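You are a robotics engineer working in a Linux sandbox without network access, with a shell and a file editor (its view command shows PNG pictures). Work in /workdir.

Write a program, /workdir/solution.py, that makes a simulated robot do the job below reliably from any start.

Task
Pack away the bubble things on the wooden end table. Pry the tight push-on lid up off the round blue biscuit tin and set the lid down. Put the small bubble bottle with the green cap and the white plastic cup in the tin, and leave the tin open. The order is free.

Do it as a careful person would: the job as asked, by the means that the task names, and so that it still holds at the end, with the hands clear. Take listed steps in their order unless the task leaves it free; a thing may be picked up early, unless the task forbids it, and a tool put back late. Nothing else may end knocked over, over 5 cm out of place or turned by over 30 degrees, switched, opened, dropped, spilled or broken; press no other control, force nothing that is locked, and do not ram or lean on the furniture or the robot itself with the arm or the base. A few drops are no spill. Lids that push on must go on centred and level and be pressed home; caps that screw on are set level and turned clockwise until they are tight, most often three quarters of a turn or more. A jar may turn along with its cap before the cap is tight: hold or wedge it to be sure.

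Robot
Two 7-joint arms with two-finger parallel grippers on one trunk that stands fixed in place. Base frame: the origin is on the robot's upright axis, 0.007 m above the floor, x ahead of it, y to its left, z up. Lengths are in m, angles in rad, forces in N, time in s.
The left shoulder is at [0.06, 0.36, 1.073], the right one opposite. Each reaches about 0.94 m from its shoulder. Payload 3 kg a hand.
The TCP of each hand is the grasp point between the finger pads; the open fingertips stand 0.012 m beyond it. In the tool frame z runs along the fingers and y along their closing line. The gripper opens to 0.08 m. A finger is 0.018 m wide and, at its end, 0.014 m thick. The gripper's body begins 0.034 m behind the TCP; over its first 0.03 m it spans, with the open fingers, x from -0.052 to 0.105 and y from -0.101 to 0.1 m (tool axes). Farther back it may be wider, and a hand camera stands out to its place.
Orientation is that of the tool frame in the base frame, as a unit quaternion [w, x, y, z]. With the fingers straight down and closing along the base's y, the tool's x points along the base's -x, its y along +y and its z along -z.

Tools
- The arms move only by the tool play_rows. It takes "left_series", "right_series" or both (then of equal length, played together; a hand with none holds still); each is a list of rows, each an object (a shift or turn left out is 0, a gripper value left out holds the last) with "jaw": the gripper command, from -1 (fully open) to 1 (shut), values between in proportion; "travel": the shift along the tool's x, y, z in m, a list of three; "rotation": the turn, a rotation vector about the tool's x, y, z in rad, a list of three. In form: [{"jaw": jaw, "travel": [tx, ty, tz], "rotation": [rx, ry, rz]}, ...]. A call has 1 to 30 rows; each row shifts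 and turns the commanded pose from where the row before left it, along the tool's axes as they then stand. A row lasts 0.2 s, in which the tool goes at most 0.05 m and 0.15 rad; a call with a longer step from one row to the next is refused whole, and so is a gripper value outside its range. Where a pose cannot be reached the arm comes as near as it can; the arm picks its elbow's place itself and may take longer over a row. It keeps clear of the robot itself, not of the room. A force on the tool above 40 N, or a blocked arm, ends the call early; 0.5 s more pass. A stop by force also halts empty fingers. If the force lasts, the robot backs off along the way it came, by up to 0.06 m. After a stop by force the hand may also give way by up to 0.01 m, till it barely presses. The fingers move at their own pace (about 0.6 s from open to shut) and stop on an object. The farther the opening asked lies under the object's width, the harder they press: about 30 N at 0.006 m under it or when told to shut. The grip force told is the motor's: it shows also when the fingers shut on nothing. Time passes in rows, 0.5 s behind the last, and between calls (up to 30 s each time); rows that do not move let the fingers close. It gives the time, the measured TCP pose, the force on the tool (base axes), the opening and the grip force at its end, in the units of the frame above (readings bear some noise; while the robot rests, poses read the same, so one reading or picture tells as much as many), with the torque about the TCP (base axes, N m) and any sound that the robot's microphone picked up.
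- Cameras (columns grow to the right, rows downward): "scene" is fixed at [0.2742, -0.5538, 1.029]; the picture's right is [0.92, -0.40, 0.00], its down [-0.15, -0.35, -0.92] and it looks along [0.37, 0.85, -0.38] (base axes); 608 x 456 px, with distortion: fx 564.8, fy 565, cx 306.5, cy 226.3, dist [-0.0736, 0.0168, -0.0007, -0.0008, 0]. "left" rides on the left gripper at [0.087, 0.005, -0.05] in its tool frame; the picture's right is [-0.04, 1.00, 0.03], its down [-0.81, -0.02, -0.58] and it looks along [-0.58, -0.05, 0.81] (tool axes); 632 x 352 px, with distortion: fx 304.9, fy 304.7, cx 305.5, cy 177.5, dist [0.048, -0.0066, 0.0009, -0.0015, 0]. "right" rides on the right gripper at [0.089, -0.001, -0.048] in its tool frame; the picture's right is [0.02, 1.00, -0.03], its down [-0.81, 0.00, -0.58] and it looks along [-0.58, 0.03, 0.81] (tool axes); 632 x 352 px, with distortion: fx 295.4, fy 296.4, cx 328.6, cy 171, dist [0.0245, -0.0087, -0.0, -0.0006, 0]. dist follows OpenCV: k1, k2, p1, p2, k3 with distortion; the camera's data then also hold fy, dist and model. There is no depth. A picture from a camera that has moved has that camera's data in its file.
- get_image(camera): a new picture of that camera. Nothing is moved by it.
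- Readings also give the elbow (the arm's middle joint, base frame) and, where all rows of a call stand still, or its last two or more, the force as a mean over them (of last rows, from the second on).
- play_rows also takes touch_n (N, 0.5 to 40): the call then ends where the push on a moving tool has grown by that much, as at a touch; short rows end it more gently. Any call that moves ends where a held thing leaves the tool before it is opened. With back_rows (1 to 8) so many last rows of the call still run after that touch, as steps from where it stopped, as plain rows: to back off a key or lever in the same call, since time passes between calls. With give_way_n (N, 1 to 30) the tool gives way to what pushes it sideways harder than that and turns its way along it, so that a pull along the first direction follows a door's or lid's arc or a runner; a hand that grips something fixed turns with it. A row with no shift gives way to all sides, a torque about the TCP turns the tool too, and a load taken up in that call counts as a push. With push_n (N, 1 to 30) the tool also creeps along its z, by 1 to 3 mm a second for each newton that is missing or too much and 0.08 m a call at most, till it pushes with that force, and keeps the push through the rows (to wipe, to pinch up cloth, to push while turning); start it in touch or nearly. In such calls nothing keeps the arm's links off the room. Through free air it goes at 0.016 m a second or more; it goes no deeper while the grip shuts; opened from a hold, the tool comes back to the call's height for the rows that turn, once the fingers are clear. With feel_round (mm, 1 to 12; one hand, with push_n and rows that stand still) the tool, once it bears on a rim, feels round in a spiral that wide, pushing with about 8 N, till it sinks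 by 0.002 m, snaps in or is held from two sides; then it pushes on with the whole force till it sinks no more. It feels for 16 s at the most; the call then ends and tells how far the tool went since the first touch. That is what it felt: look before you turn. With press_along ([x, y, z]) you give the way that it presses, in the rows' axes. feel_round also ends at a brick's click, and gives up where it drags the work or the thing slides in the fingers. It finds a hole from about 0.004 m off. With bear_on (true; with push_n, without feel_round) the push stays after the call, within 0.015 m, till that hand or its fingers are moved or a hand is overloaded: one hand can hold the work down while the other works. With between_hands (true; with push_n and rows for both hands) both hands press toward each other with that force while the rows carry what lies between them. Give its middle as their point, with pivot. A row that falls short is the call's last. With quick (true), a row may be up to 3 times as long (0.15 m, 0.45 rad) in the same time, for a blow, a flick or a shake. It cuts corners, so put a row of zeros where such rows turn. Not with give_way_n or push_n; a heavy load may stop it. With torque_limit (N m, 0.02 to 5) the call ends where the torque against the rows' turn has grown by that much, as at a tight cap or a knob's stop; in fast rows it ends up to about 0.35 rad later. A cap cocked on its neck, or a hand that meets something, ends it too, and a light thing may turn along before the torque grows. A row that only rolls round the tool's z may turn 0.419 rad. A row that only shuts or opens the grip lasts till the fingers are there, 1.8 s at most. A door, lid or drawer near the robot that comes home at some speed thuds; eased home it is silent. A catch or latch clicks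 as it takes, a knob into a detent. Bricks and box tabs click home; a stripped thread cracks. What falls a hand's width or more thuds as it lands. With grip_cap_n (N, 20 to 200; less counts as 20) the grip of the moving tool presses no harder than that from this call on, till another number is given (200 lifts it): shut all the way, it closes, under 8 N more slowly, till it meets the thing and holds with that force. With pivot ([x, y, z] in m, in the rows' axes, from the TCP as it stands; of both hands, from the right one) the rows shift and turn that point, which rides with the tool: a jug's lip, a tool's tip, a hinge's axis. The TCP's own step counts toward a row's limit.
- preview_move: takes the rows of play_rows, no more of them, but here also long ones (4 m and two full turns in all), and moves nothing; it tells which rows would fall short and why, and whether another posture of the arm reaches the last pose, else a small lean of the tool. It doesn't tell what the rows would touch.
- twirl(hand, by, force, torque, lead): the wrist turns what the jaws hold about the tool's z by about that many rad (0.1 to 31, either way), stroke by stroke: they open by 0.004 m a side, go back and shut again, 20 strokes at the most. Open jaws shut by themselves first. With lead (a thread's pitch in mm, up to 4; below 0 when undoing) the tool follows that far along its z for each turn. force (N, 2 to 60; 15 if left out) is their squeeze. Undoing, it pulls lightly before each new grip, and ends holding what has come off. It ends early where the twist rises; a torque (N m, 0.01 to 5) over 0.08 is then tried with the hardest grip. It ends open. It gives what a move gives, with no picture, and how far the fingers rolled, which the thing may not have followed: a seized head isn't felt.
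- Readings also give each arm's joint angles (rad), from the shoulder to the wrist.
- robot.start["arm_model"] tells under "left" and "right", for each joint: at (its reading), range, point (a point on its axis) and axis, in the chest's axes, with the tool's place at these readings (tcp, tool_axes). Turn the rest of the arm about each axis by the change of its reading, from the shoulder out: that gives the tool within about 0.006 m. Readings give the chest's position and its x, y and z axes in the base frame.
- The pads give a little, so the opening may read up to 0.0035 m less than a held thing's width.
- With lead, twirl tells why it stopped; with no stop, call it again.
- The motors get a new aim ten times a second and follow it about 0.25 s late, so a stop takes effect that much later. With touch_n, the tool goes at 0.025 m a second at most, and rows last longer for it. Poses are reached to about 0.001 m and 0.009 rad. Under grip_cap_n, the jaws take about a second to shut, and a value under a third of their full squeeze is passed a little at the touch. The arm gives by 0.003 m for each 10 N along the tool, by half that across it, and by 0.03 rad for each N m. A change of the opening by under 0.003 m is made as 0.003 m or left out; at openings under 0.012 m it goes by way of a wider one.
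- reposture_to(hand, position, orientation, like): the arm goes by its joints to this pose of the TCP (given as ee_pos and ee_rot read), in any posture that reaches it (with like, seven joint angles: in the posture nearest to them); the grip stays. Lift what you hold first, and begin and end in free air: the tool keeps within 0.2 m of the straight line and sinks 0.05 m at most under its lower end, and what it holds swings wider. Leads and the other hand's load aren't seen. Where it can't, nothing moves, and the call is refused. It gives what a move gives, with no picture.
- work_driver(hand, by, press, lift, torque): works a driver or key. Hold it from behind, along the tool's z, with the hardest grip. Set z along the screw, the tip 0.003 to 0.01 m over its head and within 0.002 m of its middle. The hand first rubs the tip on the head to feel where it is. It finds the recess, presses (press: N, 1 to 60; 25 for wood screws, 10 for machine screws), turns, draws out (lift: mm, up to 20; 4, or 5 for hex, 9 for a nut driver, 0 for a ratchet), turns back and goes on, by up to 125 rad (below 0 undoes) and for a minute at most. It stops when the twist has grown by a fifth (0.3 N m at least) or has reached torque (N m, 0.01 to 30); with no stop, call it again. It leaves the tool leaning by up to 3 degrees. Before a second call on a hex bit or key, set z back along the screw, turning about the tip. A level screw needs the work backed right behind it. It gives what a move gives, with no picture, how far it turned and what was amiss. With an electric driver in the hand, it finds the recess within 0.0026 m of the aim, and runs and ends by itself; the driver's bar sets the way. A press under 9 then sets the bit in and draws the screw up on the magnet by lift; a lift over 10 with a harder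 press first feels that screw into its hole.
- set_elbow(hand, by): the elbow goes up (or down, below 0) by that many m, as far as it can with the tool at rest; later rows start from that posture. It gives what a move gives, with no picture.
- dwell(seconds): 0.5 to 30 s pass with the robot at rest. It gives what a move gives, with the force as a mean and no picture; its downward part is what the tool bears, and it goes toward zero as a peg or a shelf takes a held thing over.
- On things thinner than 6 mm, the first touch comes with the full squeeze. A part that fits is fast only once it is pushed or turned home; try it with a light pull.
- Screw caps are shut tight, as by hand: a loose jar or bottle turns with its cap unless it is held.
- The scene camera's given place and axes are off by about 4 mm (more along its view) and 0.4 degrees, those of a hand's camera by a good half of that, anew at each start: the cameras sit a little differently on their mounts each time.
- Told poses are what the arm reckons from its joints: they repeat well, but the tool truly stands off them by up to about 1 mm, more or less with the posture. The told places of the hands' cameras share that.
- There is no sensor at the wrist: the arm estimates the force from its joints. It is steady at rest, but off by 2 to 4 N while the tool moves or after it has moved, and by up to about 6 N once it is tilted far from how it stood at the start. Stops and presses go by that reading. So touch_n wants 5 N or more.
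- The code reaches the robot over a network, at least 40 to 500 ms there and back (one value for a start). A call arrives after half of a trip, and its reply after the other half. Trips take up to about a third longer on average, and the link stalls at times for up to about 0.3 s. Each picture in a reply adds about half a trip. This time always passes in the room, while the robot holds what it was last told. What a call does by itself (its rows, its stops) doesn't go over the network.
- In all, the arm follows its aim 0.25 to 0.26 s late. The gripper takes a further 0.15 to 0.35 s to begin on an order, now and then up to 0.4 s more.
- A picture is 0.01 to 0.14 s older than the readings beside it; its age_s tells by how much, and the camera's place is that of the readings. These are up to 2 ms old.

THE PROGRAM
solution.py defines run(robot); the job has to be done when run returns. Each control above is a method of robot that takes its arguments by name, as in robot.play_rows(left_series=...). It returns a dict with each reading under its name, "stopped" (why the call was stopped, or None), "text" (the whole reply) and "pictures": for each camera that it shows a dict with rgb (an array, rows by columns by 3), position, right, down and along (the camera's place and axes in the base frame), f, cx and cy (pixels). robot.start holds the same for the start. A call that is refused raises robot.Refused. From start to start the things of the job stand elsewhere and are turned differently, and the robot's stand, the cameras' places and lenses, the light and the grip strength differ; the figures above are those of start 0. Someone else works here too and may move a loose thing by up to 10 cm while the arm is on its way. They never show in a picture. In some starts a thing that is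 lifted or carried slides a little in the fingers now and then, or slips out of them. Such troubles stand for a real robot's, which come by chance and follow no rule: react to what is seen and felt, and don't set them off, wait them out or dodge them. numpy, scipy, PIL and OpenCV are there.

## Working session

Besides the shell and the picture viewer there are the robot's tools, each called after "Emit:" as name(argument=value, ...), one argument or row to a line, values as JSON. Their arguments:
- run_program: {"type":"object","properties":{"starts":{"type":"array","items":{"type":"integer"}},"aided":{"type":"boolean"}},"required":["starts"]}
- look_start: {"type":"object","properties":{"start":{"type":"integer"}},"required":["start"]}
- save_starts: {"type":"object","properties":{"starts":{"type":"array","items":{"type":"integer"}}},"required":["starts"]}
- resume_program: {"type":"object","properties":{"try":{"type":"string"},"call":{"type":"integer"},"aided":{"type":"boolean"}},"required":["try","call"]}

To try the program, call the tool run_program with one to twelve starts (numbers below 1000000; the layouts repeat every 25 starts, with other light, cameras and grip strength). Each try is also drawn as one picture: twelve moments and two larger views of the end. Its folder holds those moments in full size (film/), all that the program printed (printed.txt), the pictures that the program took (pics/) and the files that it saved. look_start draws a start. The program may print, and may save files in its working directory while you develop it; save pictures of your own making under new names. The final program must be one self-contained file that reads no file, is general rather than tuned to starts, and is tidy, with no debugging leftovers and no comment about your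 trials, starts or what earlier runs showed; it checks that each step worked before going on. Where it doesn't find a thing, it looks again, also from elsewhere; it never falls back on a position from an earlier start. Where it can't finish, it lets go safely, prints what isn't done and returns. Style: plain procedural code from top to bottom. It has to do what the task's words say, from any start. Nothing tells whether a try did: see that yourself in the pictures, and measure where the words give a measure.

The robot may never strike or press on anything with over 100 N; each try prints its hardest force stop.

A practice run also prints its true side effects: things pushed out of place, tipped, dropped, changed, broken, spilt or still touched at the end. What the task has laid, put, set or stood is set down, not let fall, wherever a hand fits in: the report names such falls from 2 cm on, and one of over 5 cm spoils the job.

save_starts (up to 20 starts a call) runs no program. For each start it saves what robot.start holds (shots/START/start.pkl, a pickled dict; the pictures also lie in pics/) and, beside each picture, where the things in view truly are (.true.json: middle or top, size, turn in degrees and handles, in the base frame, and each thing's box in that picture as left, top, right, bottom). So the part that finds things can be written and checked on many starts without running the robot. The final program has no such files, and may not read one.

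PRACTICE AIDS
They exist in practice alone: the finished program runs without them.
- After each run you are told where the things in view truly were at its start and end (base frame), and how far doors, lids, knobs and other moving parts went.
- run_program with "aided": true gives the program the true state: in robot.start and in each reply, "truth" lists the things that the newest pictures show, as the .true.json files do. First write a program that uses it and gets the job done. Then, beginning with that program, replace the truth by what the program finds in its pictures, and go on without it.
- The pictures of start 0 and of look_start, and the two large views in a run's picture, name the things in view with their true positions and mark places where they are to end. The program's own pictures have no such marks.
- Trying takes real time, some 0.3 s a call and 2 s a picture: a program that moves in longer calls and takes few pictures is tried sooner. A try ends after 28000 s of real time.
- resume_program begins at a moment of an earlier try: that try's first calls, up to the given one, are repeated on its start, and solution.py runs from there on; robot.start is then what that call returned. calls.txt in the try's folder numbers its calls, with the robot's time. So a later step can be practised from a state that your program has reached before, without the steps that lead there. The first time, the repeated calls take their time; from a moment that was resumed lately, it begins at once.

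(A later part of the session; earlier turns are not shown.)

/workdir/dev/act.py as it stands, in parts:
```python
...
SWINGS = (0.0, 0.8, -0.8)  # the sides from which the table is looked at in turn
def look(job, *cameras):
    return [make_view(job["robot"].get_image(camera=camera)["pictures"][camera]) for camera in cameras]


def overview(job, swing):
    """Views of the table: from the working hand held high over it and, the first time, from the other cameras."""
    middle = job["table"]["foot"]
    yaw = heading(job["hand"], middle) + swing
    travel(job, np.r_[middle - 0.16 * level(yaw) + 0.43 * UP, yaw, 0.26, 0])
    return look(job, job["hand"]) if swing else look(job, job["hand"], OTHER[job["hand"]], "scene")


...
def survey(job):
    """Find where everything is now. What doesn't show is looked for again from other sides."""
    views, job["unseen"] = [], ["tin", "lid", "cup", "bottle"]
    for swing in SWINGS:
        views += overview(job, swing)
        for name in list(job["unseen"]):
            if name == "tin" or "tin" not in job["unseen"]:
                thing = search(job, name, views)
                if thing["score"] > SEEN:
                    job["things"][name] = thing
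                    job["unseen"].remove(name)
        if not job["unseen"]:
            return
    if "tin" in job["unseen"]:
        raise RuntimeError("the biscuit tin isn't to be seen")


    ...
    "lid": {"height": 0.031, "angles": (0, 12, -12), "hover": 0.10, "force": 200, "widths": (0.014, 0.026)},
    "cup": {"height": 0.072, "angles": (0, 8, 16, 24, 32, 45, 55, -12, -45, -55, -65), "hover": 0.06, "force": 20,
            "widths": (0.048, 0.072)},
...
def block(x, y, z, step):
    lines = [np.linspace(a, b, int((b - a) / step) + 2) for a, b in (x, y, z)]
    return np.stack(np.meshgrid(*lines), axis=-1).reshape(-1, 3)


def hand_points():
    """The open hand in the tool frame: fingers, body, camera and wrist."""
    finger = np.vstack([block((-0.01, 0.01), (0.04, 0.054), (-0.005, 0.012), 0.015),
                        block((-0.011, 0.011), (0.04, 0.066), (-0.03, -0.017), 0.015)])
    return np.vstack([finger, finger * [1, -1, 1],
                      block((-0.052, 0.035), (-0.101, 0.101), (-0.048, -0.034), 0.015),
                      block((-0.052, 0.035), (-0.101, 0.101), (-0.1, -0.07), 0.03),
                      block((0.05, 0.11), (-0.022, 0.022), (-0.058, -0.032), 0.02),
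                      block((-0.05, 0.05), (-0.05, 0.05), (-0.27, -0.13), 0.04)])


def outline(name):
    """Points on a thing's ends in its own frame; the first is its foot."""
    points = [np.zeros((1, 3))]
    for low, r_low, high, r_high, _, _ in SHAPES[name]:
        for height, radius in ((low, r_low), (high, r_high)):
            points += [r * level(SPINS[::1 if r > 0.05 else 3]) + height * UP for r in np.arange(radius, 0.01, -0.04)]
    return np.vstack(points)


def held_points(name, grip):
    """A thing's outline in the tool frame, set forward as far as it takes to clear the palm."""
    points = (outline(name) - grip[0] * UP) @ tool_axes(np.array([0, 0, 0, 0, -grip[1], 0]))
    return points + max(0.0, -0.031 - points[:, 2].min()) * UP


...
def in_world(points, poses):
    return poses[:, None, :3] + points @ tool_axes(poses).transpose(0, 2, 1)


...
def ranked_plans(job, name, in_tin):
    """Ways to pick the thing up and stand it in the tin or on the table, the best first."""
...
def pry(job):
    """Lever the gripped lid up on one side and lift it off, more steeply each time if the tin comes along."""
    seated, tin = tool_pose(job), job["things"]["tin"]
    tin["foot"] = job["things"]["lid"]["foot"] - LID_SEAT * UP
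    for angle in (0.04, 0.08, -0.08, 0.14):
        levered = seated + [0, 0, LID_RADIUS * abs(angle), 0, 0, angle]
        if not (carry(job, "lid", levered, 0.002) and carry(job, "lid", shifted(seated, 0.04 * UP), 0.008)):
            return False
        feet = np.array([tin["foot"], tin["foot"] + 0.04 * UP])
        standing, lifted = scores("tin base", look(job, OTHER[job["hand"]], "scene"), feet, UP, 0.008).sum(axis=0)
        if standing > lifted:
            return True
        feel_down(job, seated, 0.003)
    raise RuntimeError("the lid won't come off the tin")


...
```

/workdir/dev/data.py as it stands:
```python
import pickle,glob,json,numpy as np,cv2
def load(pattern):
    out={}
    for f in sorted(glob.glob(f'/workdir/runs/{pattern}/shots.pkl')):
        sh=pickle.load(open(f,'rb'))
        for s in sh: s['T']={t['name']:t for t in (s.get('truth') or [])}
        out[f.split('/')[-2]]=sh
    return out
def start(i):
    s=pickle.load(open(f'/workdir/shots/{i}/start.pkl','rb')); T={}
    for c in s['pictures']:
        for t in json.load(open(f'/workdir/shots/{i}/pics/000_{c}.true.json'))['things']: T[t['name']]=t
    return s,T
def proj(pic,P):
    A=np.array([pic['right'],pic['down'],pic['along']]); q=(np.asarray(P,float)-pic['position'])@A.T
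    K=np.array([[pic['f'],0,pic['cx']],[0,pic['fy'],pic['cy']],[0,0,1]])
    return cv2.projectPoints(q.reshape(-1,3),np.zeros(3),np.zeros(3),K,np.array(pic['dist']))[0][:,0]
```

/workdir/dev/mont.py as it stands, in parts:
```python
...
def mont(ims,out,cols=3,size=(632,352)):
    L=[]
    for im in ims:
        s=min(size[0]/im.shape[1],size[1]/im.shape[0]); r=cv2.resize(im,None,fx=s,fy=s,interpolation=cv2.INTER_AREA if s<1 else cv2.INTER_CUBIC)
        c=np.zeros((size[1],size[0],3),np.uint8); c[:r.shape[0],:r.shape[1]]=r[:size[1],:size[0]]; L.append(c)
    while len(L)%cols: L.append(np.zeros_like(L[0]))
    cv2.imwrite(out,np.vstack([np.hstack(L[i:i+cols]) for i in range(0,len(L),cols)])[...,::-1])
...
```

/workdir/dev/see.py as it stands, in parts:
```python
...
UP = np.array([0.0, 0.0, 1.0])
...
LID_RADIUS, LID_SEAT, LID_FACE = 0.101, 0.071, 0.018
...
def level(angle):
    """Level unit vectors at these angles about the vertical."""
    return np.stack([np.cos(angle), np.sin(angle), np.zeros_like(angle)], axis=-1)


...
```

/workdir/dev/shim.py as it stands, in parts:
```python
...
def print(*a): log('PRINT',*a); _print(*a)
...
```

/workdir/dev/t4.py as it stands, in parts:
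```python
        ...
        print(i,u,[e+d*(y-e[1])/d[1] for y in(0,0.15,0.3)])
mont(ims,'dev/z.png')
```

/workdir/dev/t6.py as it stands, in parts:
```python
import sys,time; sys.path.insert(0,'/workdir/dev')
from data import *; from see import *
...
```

```bash
cd /workdir && cut -c1-260 runs/009_start0/log.txt; echo; cut -c1-260 runs/009_start7/log.txt
```

```text
   9.4 search 3 tin [0.643 0.21  0.524] ax [0. 0. 1.] score 0.77 total 2.23 ERR [1.5 0.1 1.9] tilt 0 0.2s
   9.4 search 3 lid [0.641 0.211 0.595] ax [0. 0. 1.] score 0.80 total 2.30 ERR [-0.1  0.6  0.4] tilt 0 0.3s
   9.4 search 3 cup [ 0.648 -0.053  0.524] ax [0. 0. 1.] score 0.85 total 2.36 ERR [-1.6 -0.4  1.4] tilt 0 0.2s
   9.4 search 3 bottle [0.579 0.06  0.524] ax [0. 0. 1.] score 0.72 total 2.12 ERR [-0.1 -1.1  1.4] tilt 0 0.3s
   9.4 PLAN ['lid', 'cup', 'bottle'] ('lid', False, 'left', np.float64(0.0), array([ 0.641,  0.211,  0.626, -0.175,  0.   ,  0.   ]), np.float64(0.02), array([0.654, 0.423, 0.555, 0.175, 0.   , 0.   ]), np.float64(0.007)) table [0.682 0.178 0.524] 0.68 0.1s
  14.4 near 1 lid [0.642 0.21  0.595] ax [0. 0. 1.] score 0.70 total 0.70 ERR [ 1.1 -0.1  0.4] tilt 0
  15.7 near 1 lid [0.642 0.21  0.595] ax [0. 0. 1.] score 0.70 total 0.70 ERR [1.1 0.1 0.4] tilt 0
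  21.4   play left 24 None [0.6411, 0.2094, 0.6249] w 0.08 F [-3.8, 0.5, -0.1] stopped in row 23 (left hand): the force on the tool changed by as much as was asked; the  []
  21.4 feel [ 0.642  0.21   0.626 -0.175  0.     0.   ] short -0.0015
  23.8   play left 1 1 [0.6412, 0.2092, 0.6257] w 0.0198 F [-3.8, -0.2, -0.4]  []
  25.1   play left 3 None [0.6411, 0.2094, 0.6298] w 0.0198 F [-2.8, 1.0, -2.2]  ['heard: pop']
  26.8 tinbase [1.273 1.027] [0.646 0.504 0.627 0.523]
  30.1 grip lid [0.031 0.   ] -> [0.031 0.   ] true tilt 0 rel [ 0.    -0.    -0.015]
  30.1 near 2 tin [0.64  0.211 0.524] ax [0. 0. 1.] score 0.77 total 1.54 ERR [-0.9  0.8  1.4] tilt 0
  30.1 near 2 cup [ 0.648 -0.053  0.524] ax [0. 0. 1.] score 0.85 total 1.70 ERR [-1.8 -0.2  0.9] tilt 0
  30.1 near 2 bottle [0.579 0.06  0.524] ax [0. 0. 1.] score 0.72 total 1.43 ERR [-0.1 -0.5  0.9] tilt 0
  37.1   play left 26 None [0.6541, 0.4229, 0.5546] w 0.0198 F [-1.4, 0.6, 1.6] stopped in row 25 (left hand): the force on the tool changed by as much as was asked; the  []
  37.1 feel [0.654 0.423 0.555 0.175 0.    0.   ] short -0.0003
  40.5   play left 1 -1 [0.6542, 0.4228, 0.5546] w 0.0798 F [-0.8, -0.1, 2.0]  []
  43.0 PRINT Set the lid down on the table.
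  46.3 search 3 tin [0.64  0.21  0.524] ax [0. 0. 1.] score 0.73 total 2.06 ERR [-0.8 -0.1  1.4] tilt 0 0.2s
  46.3 search 3 lid [0.655 0.421 0.524] ax [0. 0. 1.] score 0.71 total 1.91 ERR [ 0.8 -2.4 -0.1] tilt 0 0.3s
  46.3 search 3 cup [ 0.648 -0.054  0.524] ax [0. 0. 1.] score 0.85 total 2.35 ERR [-1.7 -0.6  0.9] tilt 0 0.2s
  46.3 search 3 bottle [0.579 0.06  0.524] ax [0. 0. 1.] score 0.72 total 2.12 ERR [ 0.  -0.6  0.9] tilt 0 0.3s
  46.3 PLAN ['cup', 'bottle'] ('cup', True, 'left', np.float64(8.0), array([ 0.648, -0.054,  0.596, -1.745, -0.14 ,  0.   ]), np.float64(0.02), array([ 0.678,  0.196,  0.6  , -0.349, -0.14 ,  0.   ]), np.float64(0.015)) table [0.682 0.178 0.524] 0.68 0.6s
  54.2 near 1 cup [ 0.703 -0.043  0.524] ax [0. 0. 1.] score 0.64 total 0.64 ERR [-6.  -1.3  0.9] tilt 0
  54.2 PRINT The cup isn't where it was seen; looking again.
  60.6 search 3 tin [0.64  0.21  0.524] ax [0. 0. 1.] score 0.73 total 2.06 ERR [-0.7 -0.1  1.4] tilt 0 0.2s
  60.6 search 3 lid [0.655 0.421 0.524] ax [0. 0. 1.] score 0.71 total 1.93 ERR [ 1.  -2.2 -0.1] tilt 0 0.3s
  60.6 search 3 cup [ 0.731 -0.037  0.524] ax [0. 0. 1.] score 0.82 total 2.30 ERR [-1.9 -0.   0.9] tilt 0 0.2s
  60.6 search 3 bottle [0.579 0.06  0.524] ax [0. 0. 1.] score 0.72 total 2.12 ERR [ 0.2 -0.6  0.9] tilt 0 0.3s
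  60.6 PLAN ['cup', 'bottle'] ('bottle', True, 'left', np.float64(0.0), array([ 0.579,  0.06 ,  0.652, -0.524,  0.   ,  0.   ]), np.float64(0.02), array([ 0.62 ,  0.175,  0.656, -0.349,  0.   ,  0.   ]), np.float64(0.02)) table [0.682 0.178 0.524] 0.68 0.6s
  66.5 near 1 bottle [0.579 0.06  0.524] ax [0. 0. 1.] score 0.68 total 0.68 ERR [ 0.5 -0.8  0.9] tilt 0
  66.5 near 1 bottle [0.58  0.06  0.524] ax [0. 0. 1.] score 0.68 total 0.68 ERR [ 0.7 -0.9  0.9] tilt 0
  70.5 feel [ 0.58   0.06   0.652 -0.524  0.     0.   ] short -0.0005
  70.5 near 1 bottle [0.58  0.06  0.524] ax [0. 0. 1.] score 0.57 total 0.57 ERR [ 0.8 -1.2  0.9] tilt 0
  72.9   play left 1 1 [0.579, 0.06, 0.6512] w 0.0425 F [-1.9, -0.5, 3.1]  []
  76.7 grip bottle [0.128 0.   ] -> [0.128 0.   ] true tilt 1 rel [ 0.001  0.001 -0.06 ]
  76.7 near 2 tin [0.639 0.211 0.524] ax [0. 0. 1.] score 0.81 total 1.62 ERR [-1.7  0.9  1.4] tilt 0
  76.7 near 2 lid [0.655 0.421 0.524] ax [0. 0. 1.] score 0.47 total 0.93 ERR [ 0.6 -2.1 -0.1] tilt 0
  76.7 near 2 cup [ 0.731 -0.037  0.524] ax [0. 0. 1.] score 0.82 total 1.63 ERR [-1.8  0.4  0.9] tilt 0
  83.7   play left 26 None [0.621, 0.1756, 0.6554] w 0.0425 F [-0.6, 0.0, -1.7] stopped in row 25 (left hand): the force on the tool changed by as much as was asked; the  []
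  83.7 feel [ 0.62   0.175  0.656 -0.349  0.     0.   ] short -0.0005
  86.5   play left 1 -1 [0.6211, 0.1756, 0.6556] w 0.0795 F [-0.7, -0.1, 0.2]  []
  88.2 PRINT Set the bottle down in the tin.
  91.0 search 3 tin [0.64  0.21  0.524] ax [0. 0. 1.] score 0.84 total 2.28 ERR [-1.1  0.3  1.4] tilt 0 0.2s
  91.0 search 3 lid [0.656 0.422 0.524] ax [0. 0. 1.] score 0.68 total 1.79 ERR [ 1.8 -1.4 -0.1] tilt 0 0.3s
  91.0 search 3 cup [ 0.731 -0.037  0.524] ax [0. 0. 1.] score 0.82 total 2.28 ERR [-1.8  0.4  0.9] tilt 0 0.2s
  91.0 search 3 bottle [0.621 0.177 0.528] ax [0. 0. 1.] score 0.64 total 1.67 ERR [-1.5 -0.3  0.9] tilt 0 0.9s
  91.0 PLAN ['cup'] ('cup', True, 'left', np.float64(24.0), array([ 0.731, -0.037,  0.596, -0.524, -0.419,  0.   ]), np.float64(0.02), array([ 0.632,  0.258,  0.6  , -1.047, -0.419,  0.   ]), np.float64(0.002)) table [0.682 0.178 0.524] 0.68 0.1s
  98.1 near 1 cup [ 0.734 -0.038  0.524] ax [0. 0. 1.] score 0.77 total 0.77 ERR [ 0.7 -0.7  0.9] tilt 0
  99.4 near 1 cup [ 0.734 -0.038  0.524] ax [0. 0. 1.] score 0.77 total 0.77 ERR [ 1.  -0.7  0.9] tilt 0
 102.8 feel [ 0.734 -0.038  0.596 -0.524 -0.419  0.   ] short 0.0014
 102.8 near 1 cup [ 0.733 -0.037  0.524] ax [0. 0. 1.] score 0.58 total 0.58 ERR [-0.5  0.4  0.9] tilt 0
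 105.0   play left 1 1 [0.7345, -0.0369, 0.5976] w 0.0615 F [-1.8, -1.8, 5.5]  []
 111.0 grip cup [0.072 0.419] -> [0.072 0.419] true tilt 0 rel [-0.001  0.001 -0.029]
 111.0 near 2 tin [0.639 0.211 0.524] ax [0. 0. 1.] score 0.84 total 1.68 ERR [-1.9  0.7  1.4] tilt 0
 111.0 near 2 lid [0.655 0.421 0.524] ax [0. 0. 1.] score 0.45 total 0.90 ERR [ 1.5 -1.9 -0.1] tilt 0
 111.0 near 2 bottle [0.62  0.177 0.528] ax [0. 0. 1.] score 0.42 total 0.84 ERR [-2.1 -0.4  0.9] tilt 0
 121.1   play left 8 None [0.6335, 0.2565, 0.601] w 0.0612 F [-1.0, -1.4, 2.6] stopped in row 6 (left hand): the force on the tool changed by as much as was asked; the c []
 121.1 feel [ 0.632  0.258  0.6   -1.047 -0.419  0.   ] short 0.0011
 124.1   play left 1 -1 [0.6334, 0.2564, 0.6013] w 0.0798 F [-1.3, -2.1, 3.1]  []
 126.2 PRINT Set the cup down in the tin.
 130.4 search 3 tin [0.64  0.211 0.524] ax [0. 0. 1.] score 0.84 total 2.28 ERR [-1.6 -0.1  1.4] tilt 0 0.2s
 130.4 search 3 lid [0.656 0.422 0.524] ax [0. 0. 1.] score 0.68 total 1.77 ERR [ 2.1 -0.6 -0.1] tilt 0 0.3s
 130.4 search 3 cup [0.647 0.316 0.551] ax [-0.112 -0.987  0.112] score 0.38 total 0.99 ERR [  8.5  13.5 -15.6] tilt 0 0.5s
 130.4 search 3 bottle [0.621 0.177 0.528] ax [0. 0. 1.] score 0.63 total 1.60 ERR [-0.9 -0.1  0.9] tilt 0 0.9s
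 136.2 search 4 cup [0.635 0.258 0.528] ax [0. 0. 1.] score 0.59 total 1.58 ERR [ 1.6 -0.3  0.9] tilt 0 0.6s
 136.2 PLAN [] None table [0.682 0.178 0.524] 0.68 0.0s
 136.2 PRINT Done: the lid lies on the table, and the cup and the bottle stand in the open tin.

   8.1 search 3 tin [0.639 0.203 0.531] ax [0. 0. 1.] score 0.83 total 2.43 ERR [3.3 1.5 5.6] tilt 0 0.2s
   8.1 search 3 lid [0.638 0.202 0.602] ax [0. 0. 1.] score 0.81 total 2.27 ERR [2.2 0.1 4.1] tilt 0 0.3s
   8.1 search 3 cup [ 0.727 -0.094  0.531] ax [0. 0. 1.] score 0.67 total 1.85 ERR [-1.9  2.8  5.1] tilt 0 0.2s
   8.1 search 3 bottle [0.808 0.287 0.531] ax [0. 0. 1.] score 0.67 total 1.62 ERR [4.7 2.4 5.1] tilt 0 0.3s
   8.1 PLAN ['lid', 'cup', 'bottle'] ('lid', False, 'left', np.float64(0.0), array([ 0.638,  0.202,  0.633, -0.349,  0.   ,  0.   ]), np.float64(0.02), array([ 0.453,  0.1  ,  0.562, -0.175,  0.   ,  0.   ]), np.float64(0.014)) table [0.677 0.17  0.531] 0.50 0
  13.1 near 1 lid [0.636 0.202 0.602] ax [0. 0. 1.] score 0.73 total 0.73 ERR [0.3 0.  4.1] tilt 0
  14.4 near 1 lid [0.637 0.202 0.602] ax [0. 0. 1.] score 0.76 total 0.76 ERR [0.6 0.4 4.1] tilt 0
  20.1   play left 24 None [0.6363, 0.202, 0.6276] w 0.08 F [-1.4, -0.1, 1.5] stopped in row 23 (left hand): the force on the tool changed by as much as was asked; the  []
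  20.1 feel [ 0.637  0.202  0.633 -0.349  0.     0.   ] short -0.0055
  22.6   play left 1 1 [0.6362, 0.2021, 0.6285] w 0.0199 F [-1.0, 0.9, 0.0]  []
  23.9   play left 3 None [0.6361, 0.2017, 0.6326] w 0.0199 F [-2.2, 0.7, -0.6]  ['heard: pop']
  25.6 tinbase [1.388 1.154] [0.822 0.644 0.566 0.51 ]
  29.8 grip lid [0.031 0.   ] -> [0.031 0.   ] true tilt 0 rel [ 0.001  0.    -0.016]
  29.8 near 2 tin [0.634 0.205 0.527] ax [0. 0. 1.] score 0.71 total 1.43 ERR [-2.1  2.8  1.1] tilt 0
  29.8 near 2 cup [ 0.726 -0.094  0.527] ax [0. 0. 1.] score 0.60 total 1.20 ERR [-3.3  3.1  0.6] tilt 0
  29.8 near 2 bottle [0.812 0.288 0.527] ax [0. 0. 1.] score 0.47 total 0.95 ERR [8.5 3.3 0.6] tilt 0
  36.5   play left 26 None [0.4532, 0.0922, 0.5574] w 0.0199 F [-1.5, 0.2, 0.4] stopped in row 24 (left hand): the force on the tool changed by as much as was asked; the  []
  36.5 feel [ 0.453  0.093  0.558 -0.175  0.     0.   ] short -0.0002
  39.8   play left 1 -1 [0.4532, 0.0921, 0.5574] w 0.08 F [-0.8, 0.4, 1.3]  []
  42.3 PRINT Set the lid down on the table.
  45.0 search 3 tin [0.637 0.203 0.527] ax [0. 0. 1.] score 0.78 total 2.21 ERR [1.2 0.6 1.1] tilt 0 0.2s
  45.0 search 3 lid [0.456 0.09  0.527] ax [0. 0. 1.] score 0.90 total 2.05 ERR [ 1.7 -3.2 -0.4] tilt 0 0.3s
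  45.0 search 3 cup [ 0.729 -0.1    0.527] ax [0. 0. 1.] score 0.78 total 1.80 ERR [-0.2 -2.6  0.6] tilt 0 0.2s
  45.0 search 3 bottle [0.808 0.286 0.527] ax [0. 0. 1.] score 0.65 total 1.73 ERR [5.3 1.4 0.6] tilt 0 0.3s
  45.0 PLAN ['cup', 'bottle'] ('bottle', True, 'left', np.float64(0.0), array([ 0.808,  0.286,  0.655, -0.175,  0.   ,  0.   ]), np.float64(0.02), array([ 0.668,  0.228,  0.659, -0.175,  0.   ,  0.   ]), np.float64(0.02)) table [0.677 0.17  0.527] 0.50 0.4s
  51.0 near 1 bottle [0.804 0.285 0.527] ax [0. 0. 1.] score 0.87 total 0.87 ERR [ 1.3 -0.3  0.6] tilt 0
  52.2 near 1 bottle [0.806 0.284 0.527] ax [0. 0. 1.] score 0.89 total 0.89 ERR [ 2.6 -0.7  0.6] tilt 0
  55.9 feel [ 0.806  0.284  0.655 -0.175  0.     0.   ] short -0.0005
  55.9 near 1 bottle [0.805 0.285 0.527] ax [0. 0. 1.] score 0.69 total 0.69 ERR [ 2.5 -0.2  0.6] tilt 0
  58.3   play left 1 1 [0.8052, 0.2843, 0.6545] w 0.0429 F [-2.2, 0.7, 1.4]  []
  62.4 grip bottle [0.128 0.   ] -> [0.128 0.   ] true tilt 1 rel [-0.002  0.001 -0.06 ]
  62.4 near 2 tin [0.638 0.205 0.527] ax [0. 0. 1.] score 0.77 total 1.54 ERR [2.2 3.5 1.1] tilt 0
  62.4 near 2 lid [0.458 0.093 0.527] ax [0. 0. 1.] score 0.60 total 1.20 ERR [ 4.2 -0.2 -0.4] tilt 0
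  62.4 near 2 cup [ 0.726 -0.095  0.527] ax [0. 0. 1.] score 0.62 total 1.24 ERR [-2.9  2.1  0.6] tilt 0
  69.2   play left 26 None [0.6686, 0.2296, 0.6587] w 0.0429 F [0.0, 1.7, -1.7] stopped in row 24 (left hand): the force on the tool changed by as much as was asked; the  []
  69.2 feel [ 0.668  0.228  0.659 -0.175  0.     0.   ] short 0.0001
  71.9   play left 1 -1 [0.6675, 0.2296, 0.6588] w 0.08 F [-0.6, 0.6, 0.2]  []
  73.8 PRINT Set the bottle down in the tin.
  76.5 search 3 tin [0.637 0.205 0.527] ax [0. 0. 1.] score 0.77 total 2.22 ERR [1.4 2.9 1.1] tilt 0 0.2s
  76.5 search 3 lid [0.457 0.091 0.527] ax [0. 0. 1.] score 0.89 total 2.05 ERR [ 2.7 -2.  -0.4] tilt 0 0.3s
  76.5 search 3 cup [ 0.726 -0.094  0.527] ax [0. 0. 1.] score 0.64 total 1.74 ERR [-2.8  3.2  0.6] tilt 0 0.4s
  76.5 search 3 bottle [0.669 0.23  0.531] ax [0. 0. 1.] score 0.69 total 1.49 ERR [ 3.6 -0.5  0.6] tilt 0 0.3s
  80.5 PLAN ['cup'] ('cup', True, 'right', np.float64(16.0), array([ 0.726, -0.094,  0.599, -0.349, -0.279,  0.   ]), np.float64(0.02), array([ 0.607,  0.179,  0.603,  0.698, -0.279, -0.   ]), np.float64(0.008)) table [0.677 0.17  0.527] 0.50 0.1s
  85.3 near 1 cup [ 0.729 -0.099  0.527] ax [0. 0. 1.] score 0.93 total 0.93 ERR [ 0.1 -2.1  0.6] tilt 0
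  86.5 near 1 cup [ 0.729 -0.099  0.527] ax [0. 0. 1.] score 0.93 total 0.93 ERR [ 0.1 -2.   0.6] tilt 0
  90.0 feel [ 0.729 -0.099  0.599 -0.349 -0.279  0.   ] short 0.0000
  90.0 near 1 cup [ 0.73  -0.099  0.527] ax [0. 0. 1.] score 0.66 total 0.66 ERR [ 0.5 -2.   0.6] tilt 0
  93.0   play right 1 1 [0.7286, -0.0999, 0.599] w 0.0624 F [-1.2, 0.1, -0.4]  []
  98.5 grip cup [0.072 0.279] -> [0.072 0.279] true tilt 0 rel [-0.    -0.    -0.029]
  98.5 near 2 tin [0.633 0.207 0.527] ax [0. 0. 1.] score 0.81 total 1.63 ERR [-2.5  4.6  1.1] tilt 0
  98.5 near 2 lid [0.449 0.099 0.527] ax [0. 0. 1.] score 0.61 total 1.23 ERR [-4.6  6.5 -0.4] tilt 0
  98.5 near 2 bottle [0.66  0.235 0.531] ax [0. 0. 1.] score 0.55 total 1.11 ERR [-5.1  5.3  0.6] tilt 0
 106.3   play right 30 None [0.6078, 0.1794, 0.6029] w 0.0624 F [-0.9, -1.2, -0.5] stopped in row 29 (right hand): the force on the tool changed by as much as was asked; the []
 106.3 feel [ 0.607  0.179  0.603  0.698 -0.279 -0.   ] short 0.0003
 109.0   play right 1 -1 [0.607, 0.1786, 0.6031] w 0.08 F [-0.4, 0.3, -0.1]  []
 111.1 PRINT Set the cup down in the tin.
 113.9 search 3 tin [0.637 0.202 0.527] ax [0. 0. 1.] score 0.87 total 2.35 ERR [ 1.4 -0.4  1.1] tilt 0 0.2s
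 113.9 search 3 lid [0.455 0.092 0.527] ax [0. 0. 1.] score 0.91 total 2.09 ERR [ 1.1 -0.7 -0.4] tilt 0 0.3s
 113.9 search 3 cup [0.602 0.182 0.531] ax [0. 0. 1.] score 0.45 total 1.03 ERR [-3.8  3.8  0.6] tilt 0 0.5s
 113.9 search 3 bottle [0.668 0.228 0.531] ax [0. 0. 1.] score 0.66 total 1.40 ERR [ 3.1 -2.4  0.6] tilt 0 0.3s
 113.9 PLAN [] None table [0.677 0.17  0.527] 0.50 0.0s
 113.9 PRINT Done: the lid lies on the table, and the cup and the bottle stand in the open tin.
```

View /workdir/runs/009_start0/film.png

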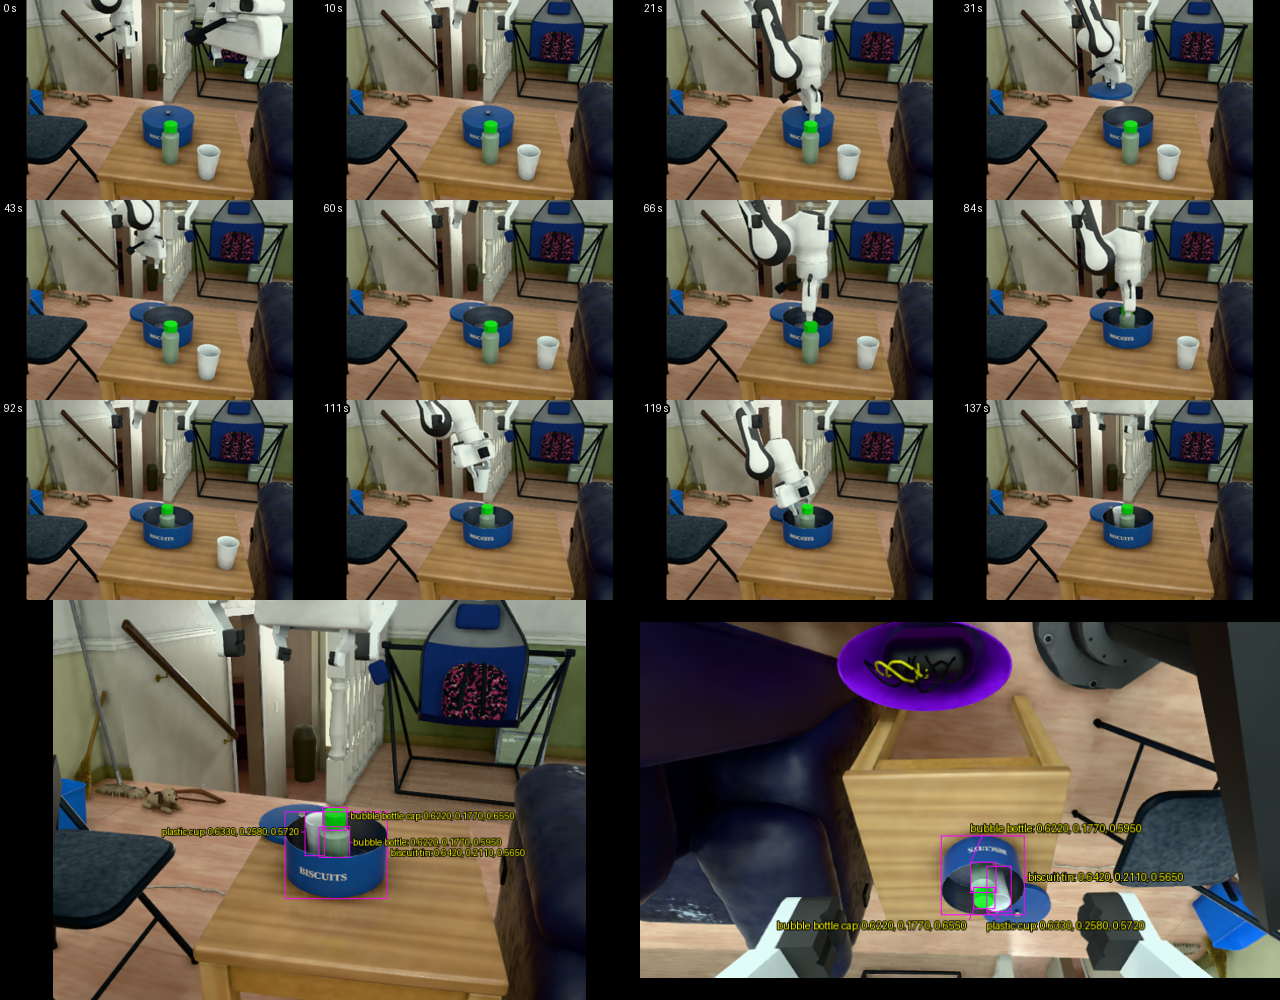

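```bash
cd /workdir && cat > dev/t7.py <<'E'
import sys; sys.path.insert(0,'/workdir/dev')
from data import *; from mont import mont
from scipy.spatial.transform import Rotation as Rot
C=[]
for k,sh in load('00[79]*').items():
    for s in sh:
        for h in('left','right'):
            if s['cam']==h or not s.get('state'): continue
            p=np.array(s['state'][h+'_ee_pos']); q=s['state'][h+'_ee_rot']; R=Rot.from_quat(np.roll(q,-1)).as_matrix()
            C.append((k,s['pic'],p,R))
for i in range(25):
    s,T=start(i)
    for h in('left','right'): C.append((str(i),s['pictures']['scene'],np.array(s[h+'_ee_pos']),Rot.from_quat(np.roll(s[h+'_ee_rot'],-1)).as_matrix()))
O=[]
for k,pic,p,R in C:
    d=p-0.04*R[:,2]-pic['position']; dist=np.linalg.norm(d); v=R.T@d/dist
    if d@pic['along']<0.1: continue
    u=proj(pic,[p-0.04*R[:,2]])[0]; H,W=pic['rgb'].shape[:2]
    if 50<u[0]<W-50 and 45<u[1]<H-45: O.append((k,pic,p,R,v,dist/pic['f'],u))
ims=[]
for key in (lambda o:-abs(o[4][1])+o[5]*60, lambda o:-o[4][0]+o[5]*60):
  for k,pic,p,R,v,res,u in sorted(O,key=key)[:6]:
    s=res/0.0005; M=np.array([[s,0,300-s*u[0]],[0,s,240-s*u[1]]]); im=cv2.warpAffine(pic['rgb'],M,(600,440),flags=cv2.INTER_CUBIC)
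    for x0,x1,y0,y1,z,c in((-.032,.032,-.101,.101,-.034,(255,0,0)),(-.052,.105,-.022,.022,-.034,(0,255,0)),(-.052,.105,-.022,.022,-.064,(0,255,255))):
        P=np.array([[x0,y0,z],[x1,y0,z],[x1,y1,z],[x0,y1,z]])@R.T+p; q=proj(pic,P)@M[:,:2].T+M[:,2]
        cv2.polylines(im,[q.astype(np.int32)],True,c,1)
    cv2.putText(im,k+' %s'%np.round(v,2),(5,20),0,.6,(255,255,0),2); ims.append(im)
mont(ims,'dev/z.png',3,(600,440))
E
python3 dev/t7.py
```

```text
(no output)
```

View /workdir/dev/z.png

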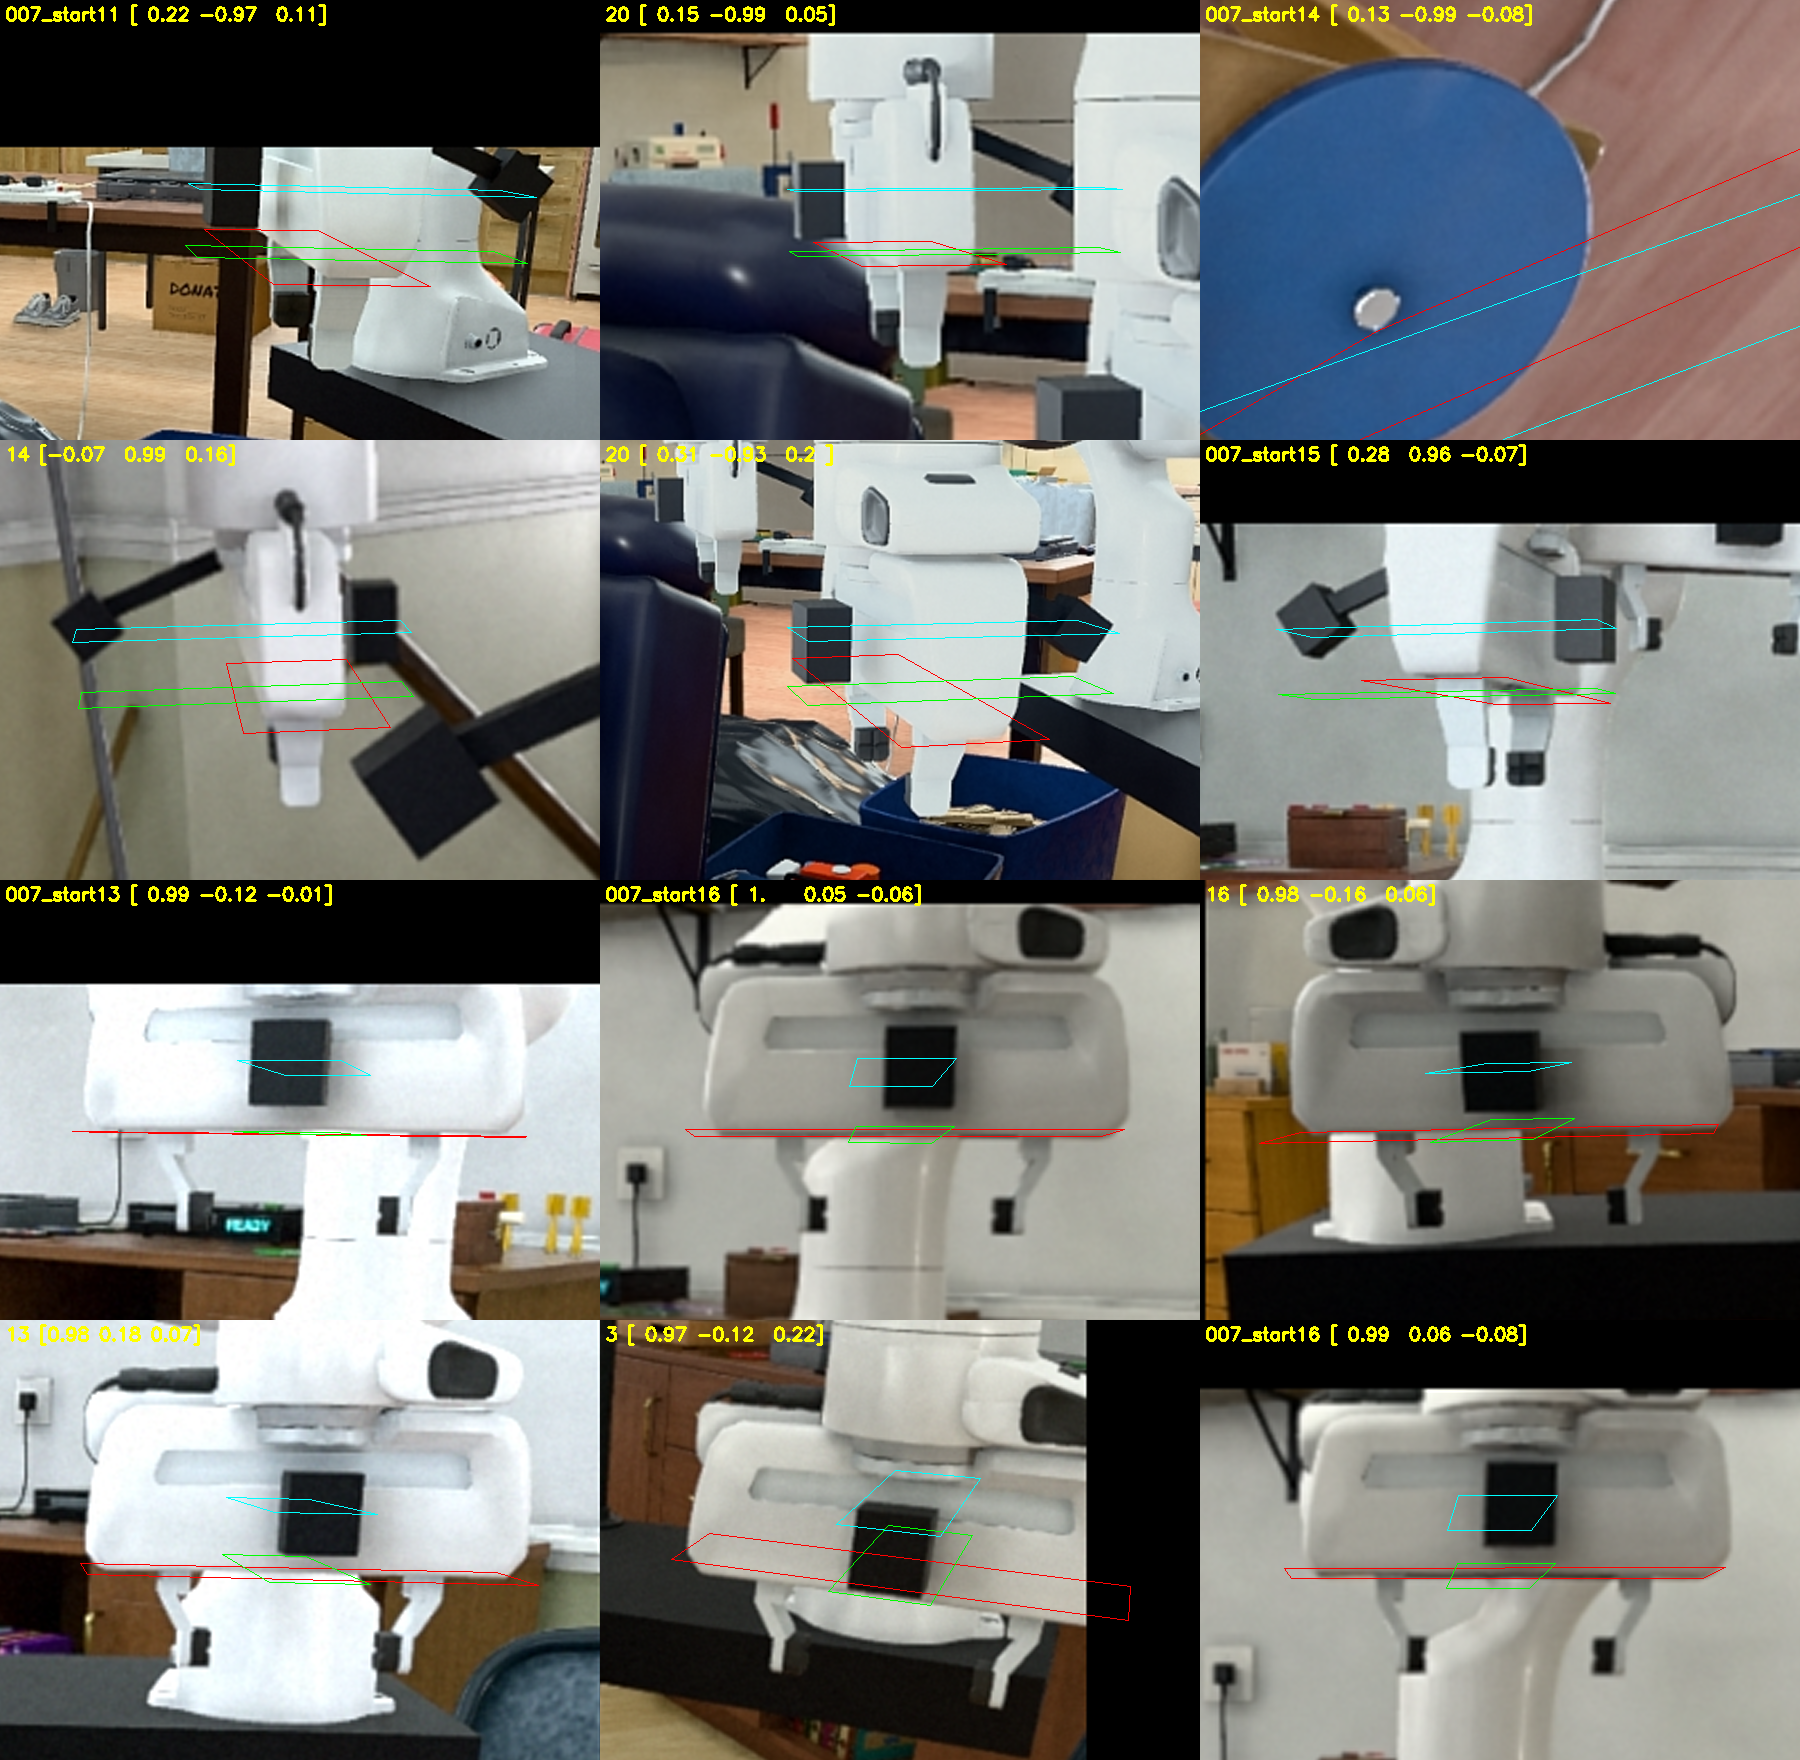

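```bash
cd /workdir && python3 - <<'E'
import sys; sys.path.insert(0,'dev')
from data import *
from scipy.spatial.transform import Rotation as Rot
P=[]
for i in range(25):
    s,T=start(i)
    for h in('left','right'):
        R=Rot.from_quat(np.roll(s[h+'_ee_rot'],-1)).as_matrix(); P.append(R.T@(s['pictures'][h]['position']-s[h+'_ee_pos']))
print(np.min(P,0),np.max(P,0))
s=open('dev/act.py').read()
a=s.index('    return np.vstack([finger, finger'); b=s.index('def outline')
s=s[:a]+'''    return np.vstack([finger, finger * [1, -1, 1],
                      block((-0.022, 0.022), (-0.101, 0.101), (-0.048, -0.034), 0.012),
                      block((-0.032, 0.032), (-0.101, 0.101), (-0.1, -0.07), 0.025),
                      block((-0.052, -0.04), (-0.018, 0.018), (-0.083, -0.044), 0.02),
                      block((0.065, 0.12), (-0.025, 0.025), (-0.075, -0.04), 0.02),
                      block((-0.06, 0.06), (-0.06, 0.06), (-0.27, -0.12), 0.045)])


'''+s[b:]
s=s.replace('"cup": {"height": 0.072','"cup": {"height": 0.076')
s=s.replace('if standing > lifted:','if lifted < standing + 0.3:')
s=s.replace('''def overview(job, swing):
    """Views of the table: from the working hand held high over it and, the first time, from the other cameras."""''','''def overview(job, swing):
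    """Views of the table: from the working hand held high over it and, the first time, from the other cameras."""''')
s=s.replace('''    views, job["unseen"] = [], ["tin", "lid", "cup", "bottle"]
    for swing in SWINGS:
        views += overview(job, swing)
''','''    views, job["unseen"] = look(job, job["hand"]) if job["things"] else [], ["tin", "lid", "cup", "bottle"]
    for swing in SWINGS:
        views = overview(job, swing) + views
''')
open('dev/act.py','w').write(s)
E
cat dev/see.py dev/act.py > dev/core.py; cat dev/core.py dev/shim.py > solution.py
cat > dev/mc.py <<'E'
import sys,time; sys.path.insert(0,'/workdir/dev')
from data import *; import core; from core import *
import collections
def foot(T,n): t=T[n]; return np.array([*t['centre'][:2],t['foot_top_z'][0]])
rng=np.random.default_rng(0); C=collections.Counter()
def mk(i):
    s,T=start(i); c=foot(T,'biscuit tin'); ty=np.radians(T['biscuit tin']['yaw']+7)
    job={'hand':'left','table':{'foot':c+0.05*level(ty),'axis':level(ty)},'things':{'tin':{'foot':c,'axis':UP},'lid':{'foot':c+LID_SEAT*UP,'axis':UP},'cup':{'foot':foot(T,'plastic cup'),'axis':UP},'bottle':{'foot':foot(T,'bubble bottle'),'axis':UP}}}
    return job
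if __name__=='__main__':
  for i in range(25):
    job=mk(i); o=f'{i:2}'
    for n in('lid','cup','bottle'):
        P=ranked_plans(job,n,n!='lid')
        if not P: o+=f' | {n} NONE'; continue
        p=P[0]; o+=f" | {n} {p['hand'][0]} {np.degrees(p['grip'][1]):3.0f} {p['pick']['room']:.3f} {p['place']['room']:.3f}"
        q=p['place']['pose']; job['things'][n]={'foot':in_world(held_points(n,p['grip'])[:1],q[None])[0,0],'axis':UP}
    print(o)
E
python3 dev/mc.py
```

```text
[ 0.08219644 -0.0061     -0.0553    ] [ 0.0941     0.0061    -0.0479229]
 0 | lid l   0 0.020 0.013 | cup l   8 0.020 0.018 | bottle l   0 0.020 0.018
 1 | lid l   0 0.020 0.012 | cup l   8 0.019 0.018 | bottle l   0 0.020 0.018
 2 | lid l   0 0.020 0.011 | cup l   8 0.020 0.018 | bottle l   0 0.020 0.018
 3 | lid l  12 0.020 0.017 | cup l   8 0.020 0.018 | bottle l  16 0.020 0.018
 4 | lid l   0 0.020 0.012 | cup l  16 0.017 0.011 | bottle l   0 0.020 0.018
 5 | lid l   0 0.020 0.011 | cup r   0 0.010 0.016 | bottle l   0 0.020 0.018
 6 | lid l   0 0.020 0.019 | cup l   8 0.020 0.018 | bottle l  16 0.020 0.018
 7 | lid l   0 0.020 0.011 | cup r   8 0.020 0.014 | bottle l   0 0.020 0.018
 8 | lid l  12 0.020 0.017 | cup r -12 0.020 0.019 | bottle l   0 0.020 0.018
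 9 | lid r   0 0.020 0.019 | cup r -12 0.020 0.019 | bottle r   0 0.020 0.018
10 | lid l   0 0.020 0.012 | cup r   0 0.020 0.016 | bottle l   0 0.020 0.018
11 | lid l   0 0.020 0.011 | cup r   0 0.020 0.016 | bottle l  16 0.020 0.018
12 | lid l   0 0.020 0.013 | cup l   8 0.020 0.018 | bottle l   0 0.020 0.018
13 | lid l   0 0.020 0.013 | cup l   8 0.020 0.018 | bottle l   0 0.020 0.018
14 | lid l   0 0.020 0.011 | cup l   8 0.020 0.018 | bottle l  16 0.020 0.018
15 | lid l   0 0.020 0.012 | cup l   8 0.020 0.018 | bottle r   0 0.020 0.018
16 | lid l   0 0.020 0.011 | cup r   8 0.020 0.014 | bottle l   0 0.020 0.018
17 | lid l   0 0.020 0.013 | cup r   8 0.020 0.014 | bottle l   0 0.020 0.018
18 | lid l   0 0.020 0.011 | cup l   8 0.006 0.018 | bottle l   0 0.020 0.018
19 | lid l   0 0.020 0.012 | cup l   8 0.020 0.018 | bottle r   0 0.020 0.018
20 | lid l   0 0.020 0.011 | cup l   8 0.020 0.018 | bottle l   8 0.020 0.018
21 | lid l   0 0.020 0.011 | cup r   0 0.020 0.016 | bottle r   8 0.020 0.018
22 | lid l  12 0.020 0.017 | cup l   8 0.020 0.018 | bottle l   0 0.020 0.018
23 | lid l   0 0.020 0.017 | cup l  16 0.018 0.011 | bottle l   0 0.020 0.018
24 | lid l   0 0.020 0.012 | cup r  16 0.008 0.011 | bottle l   8 0.020 0.018
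```

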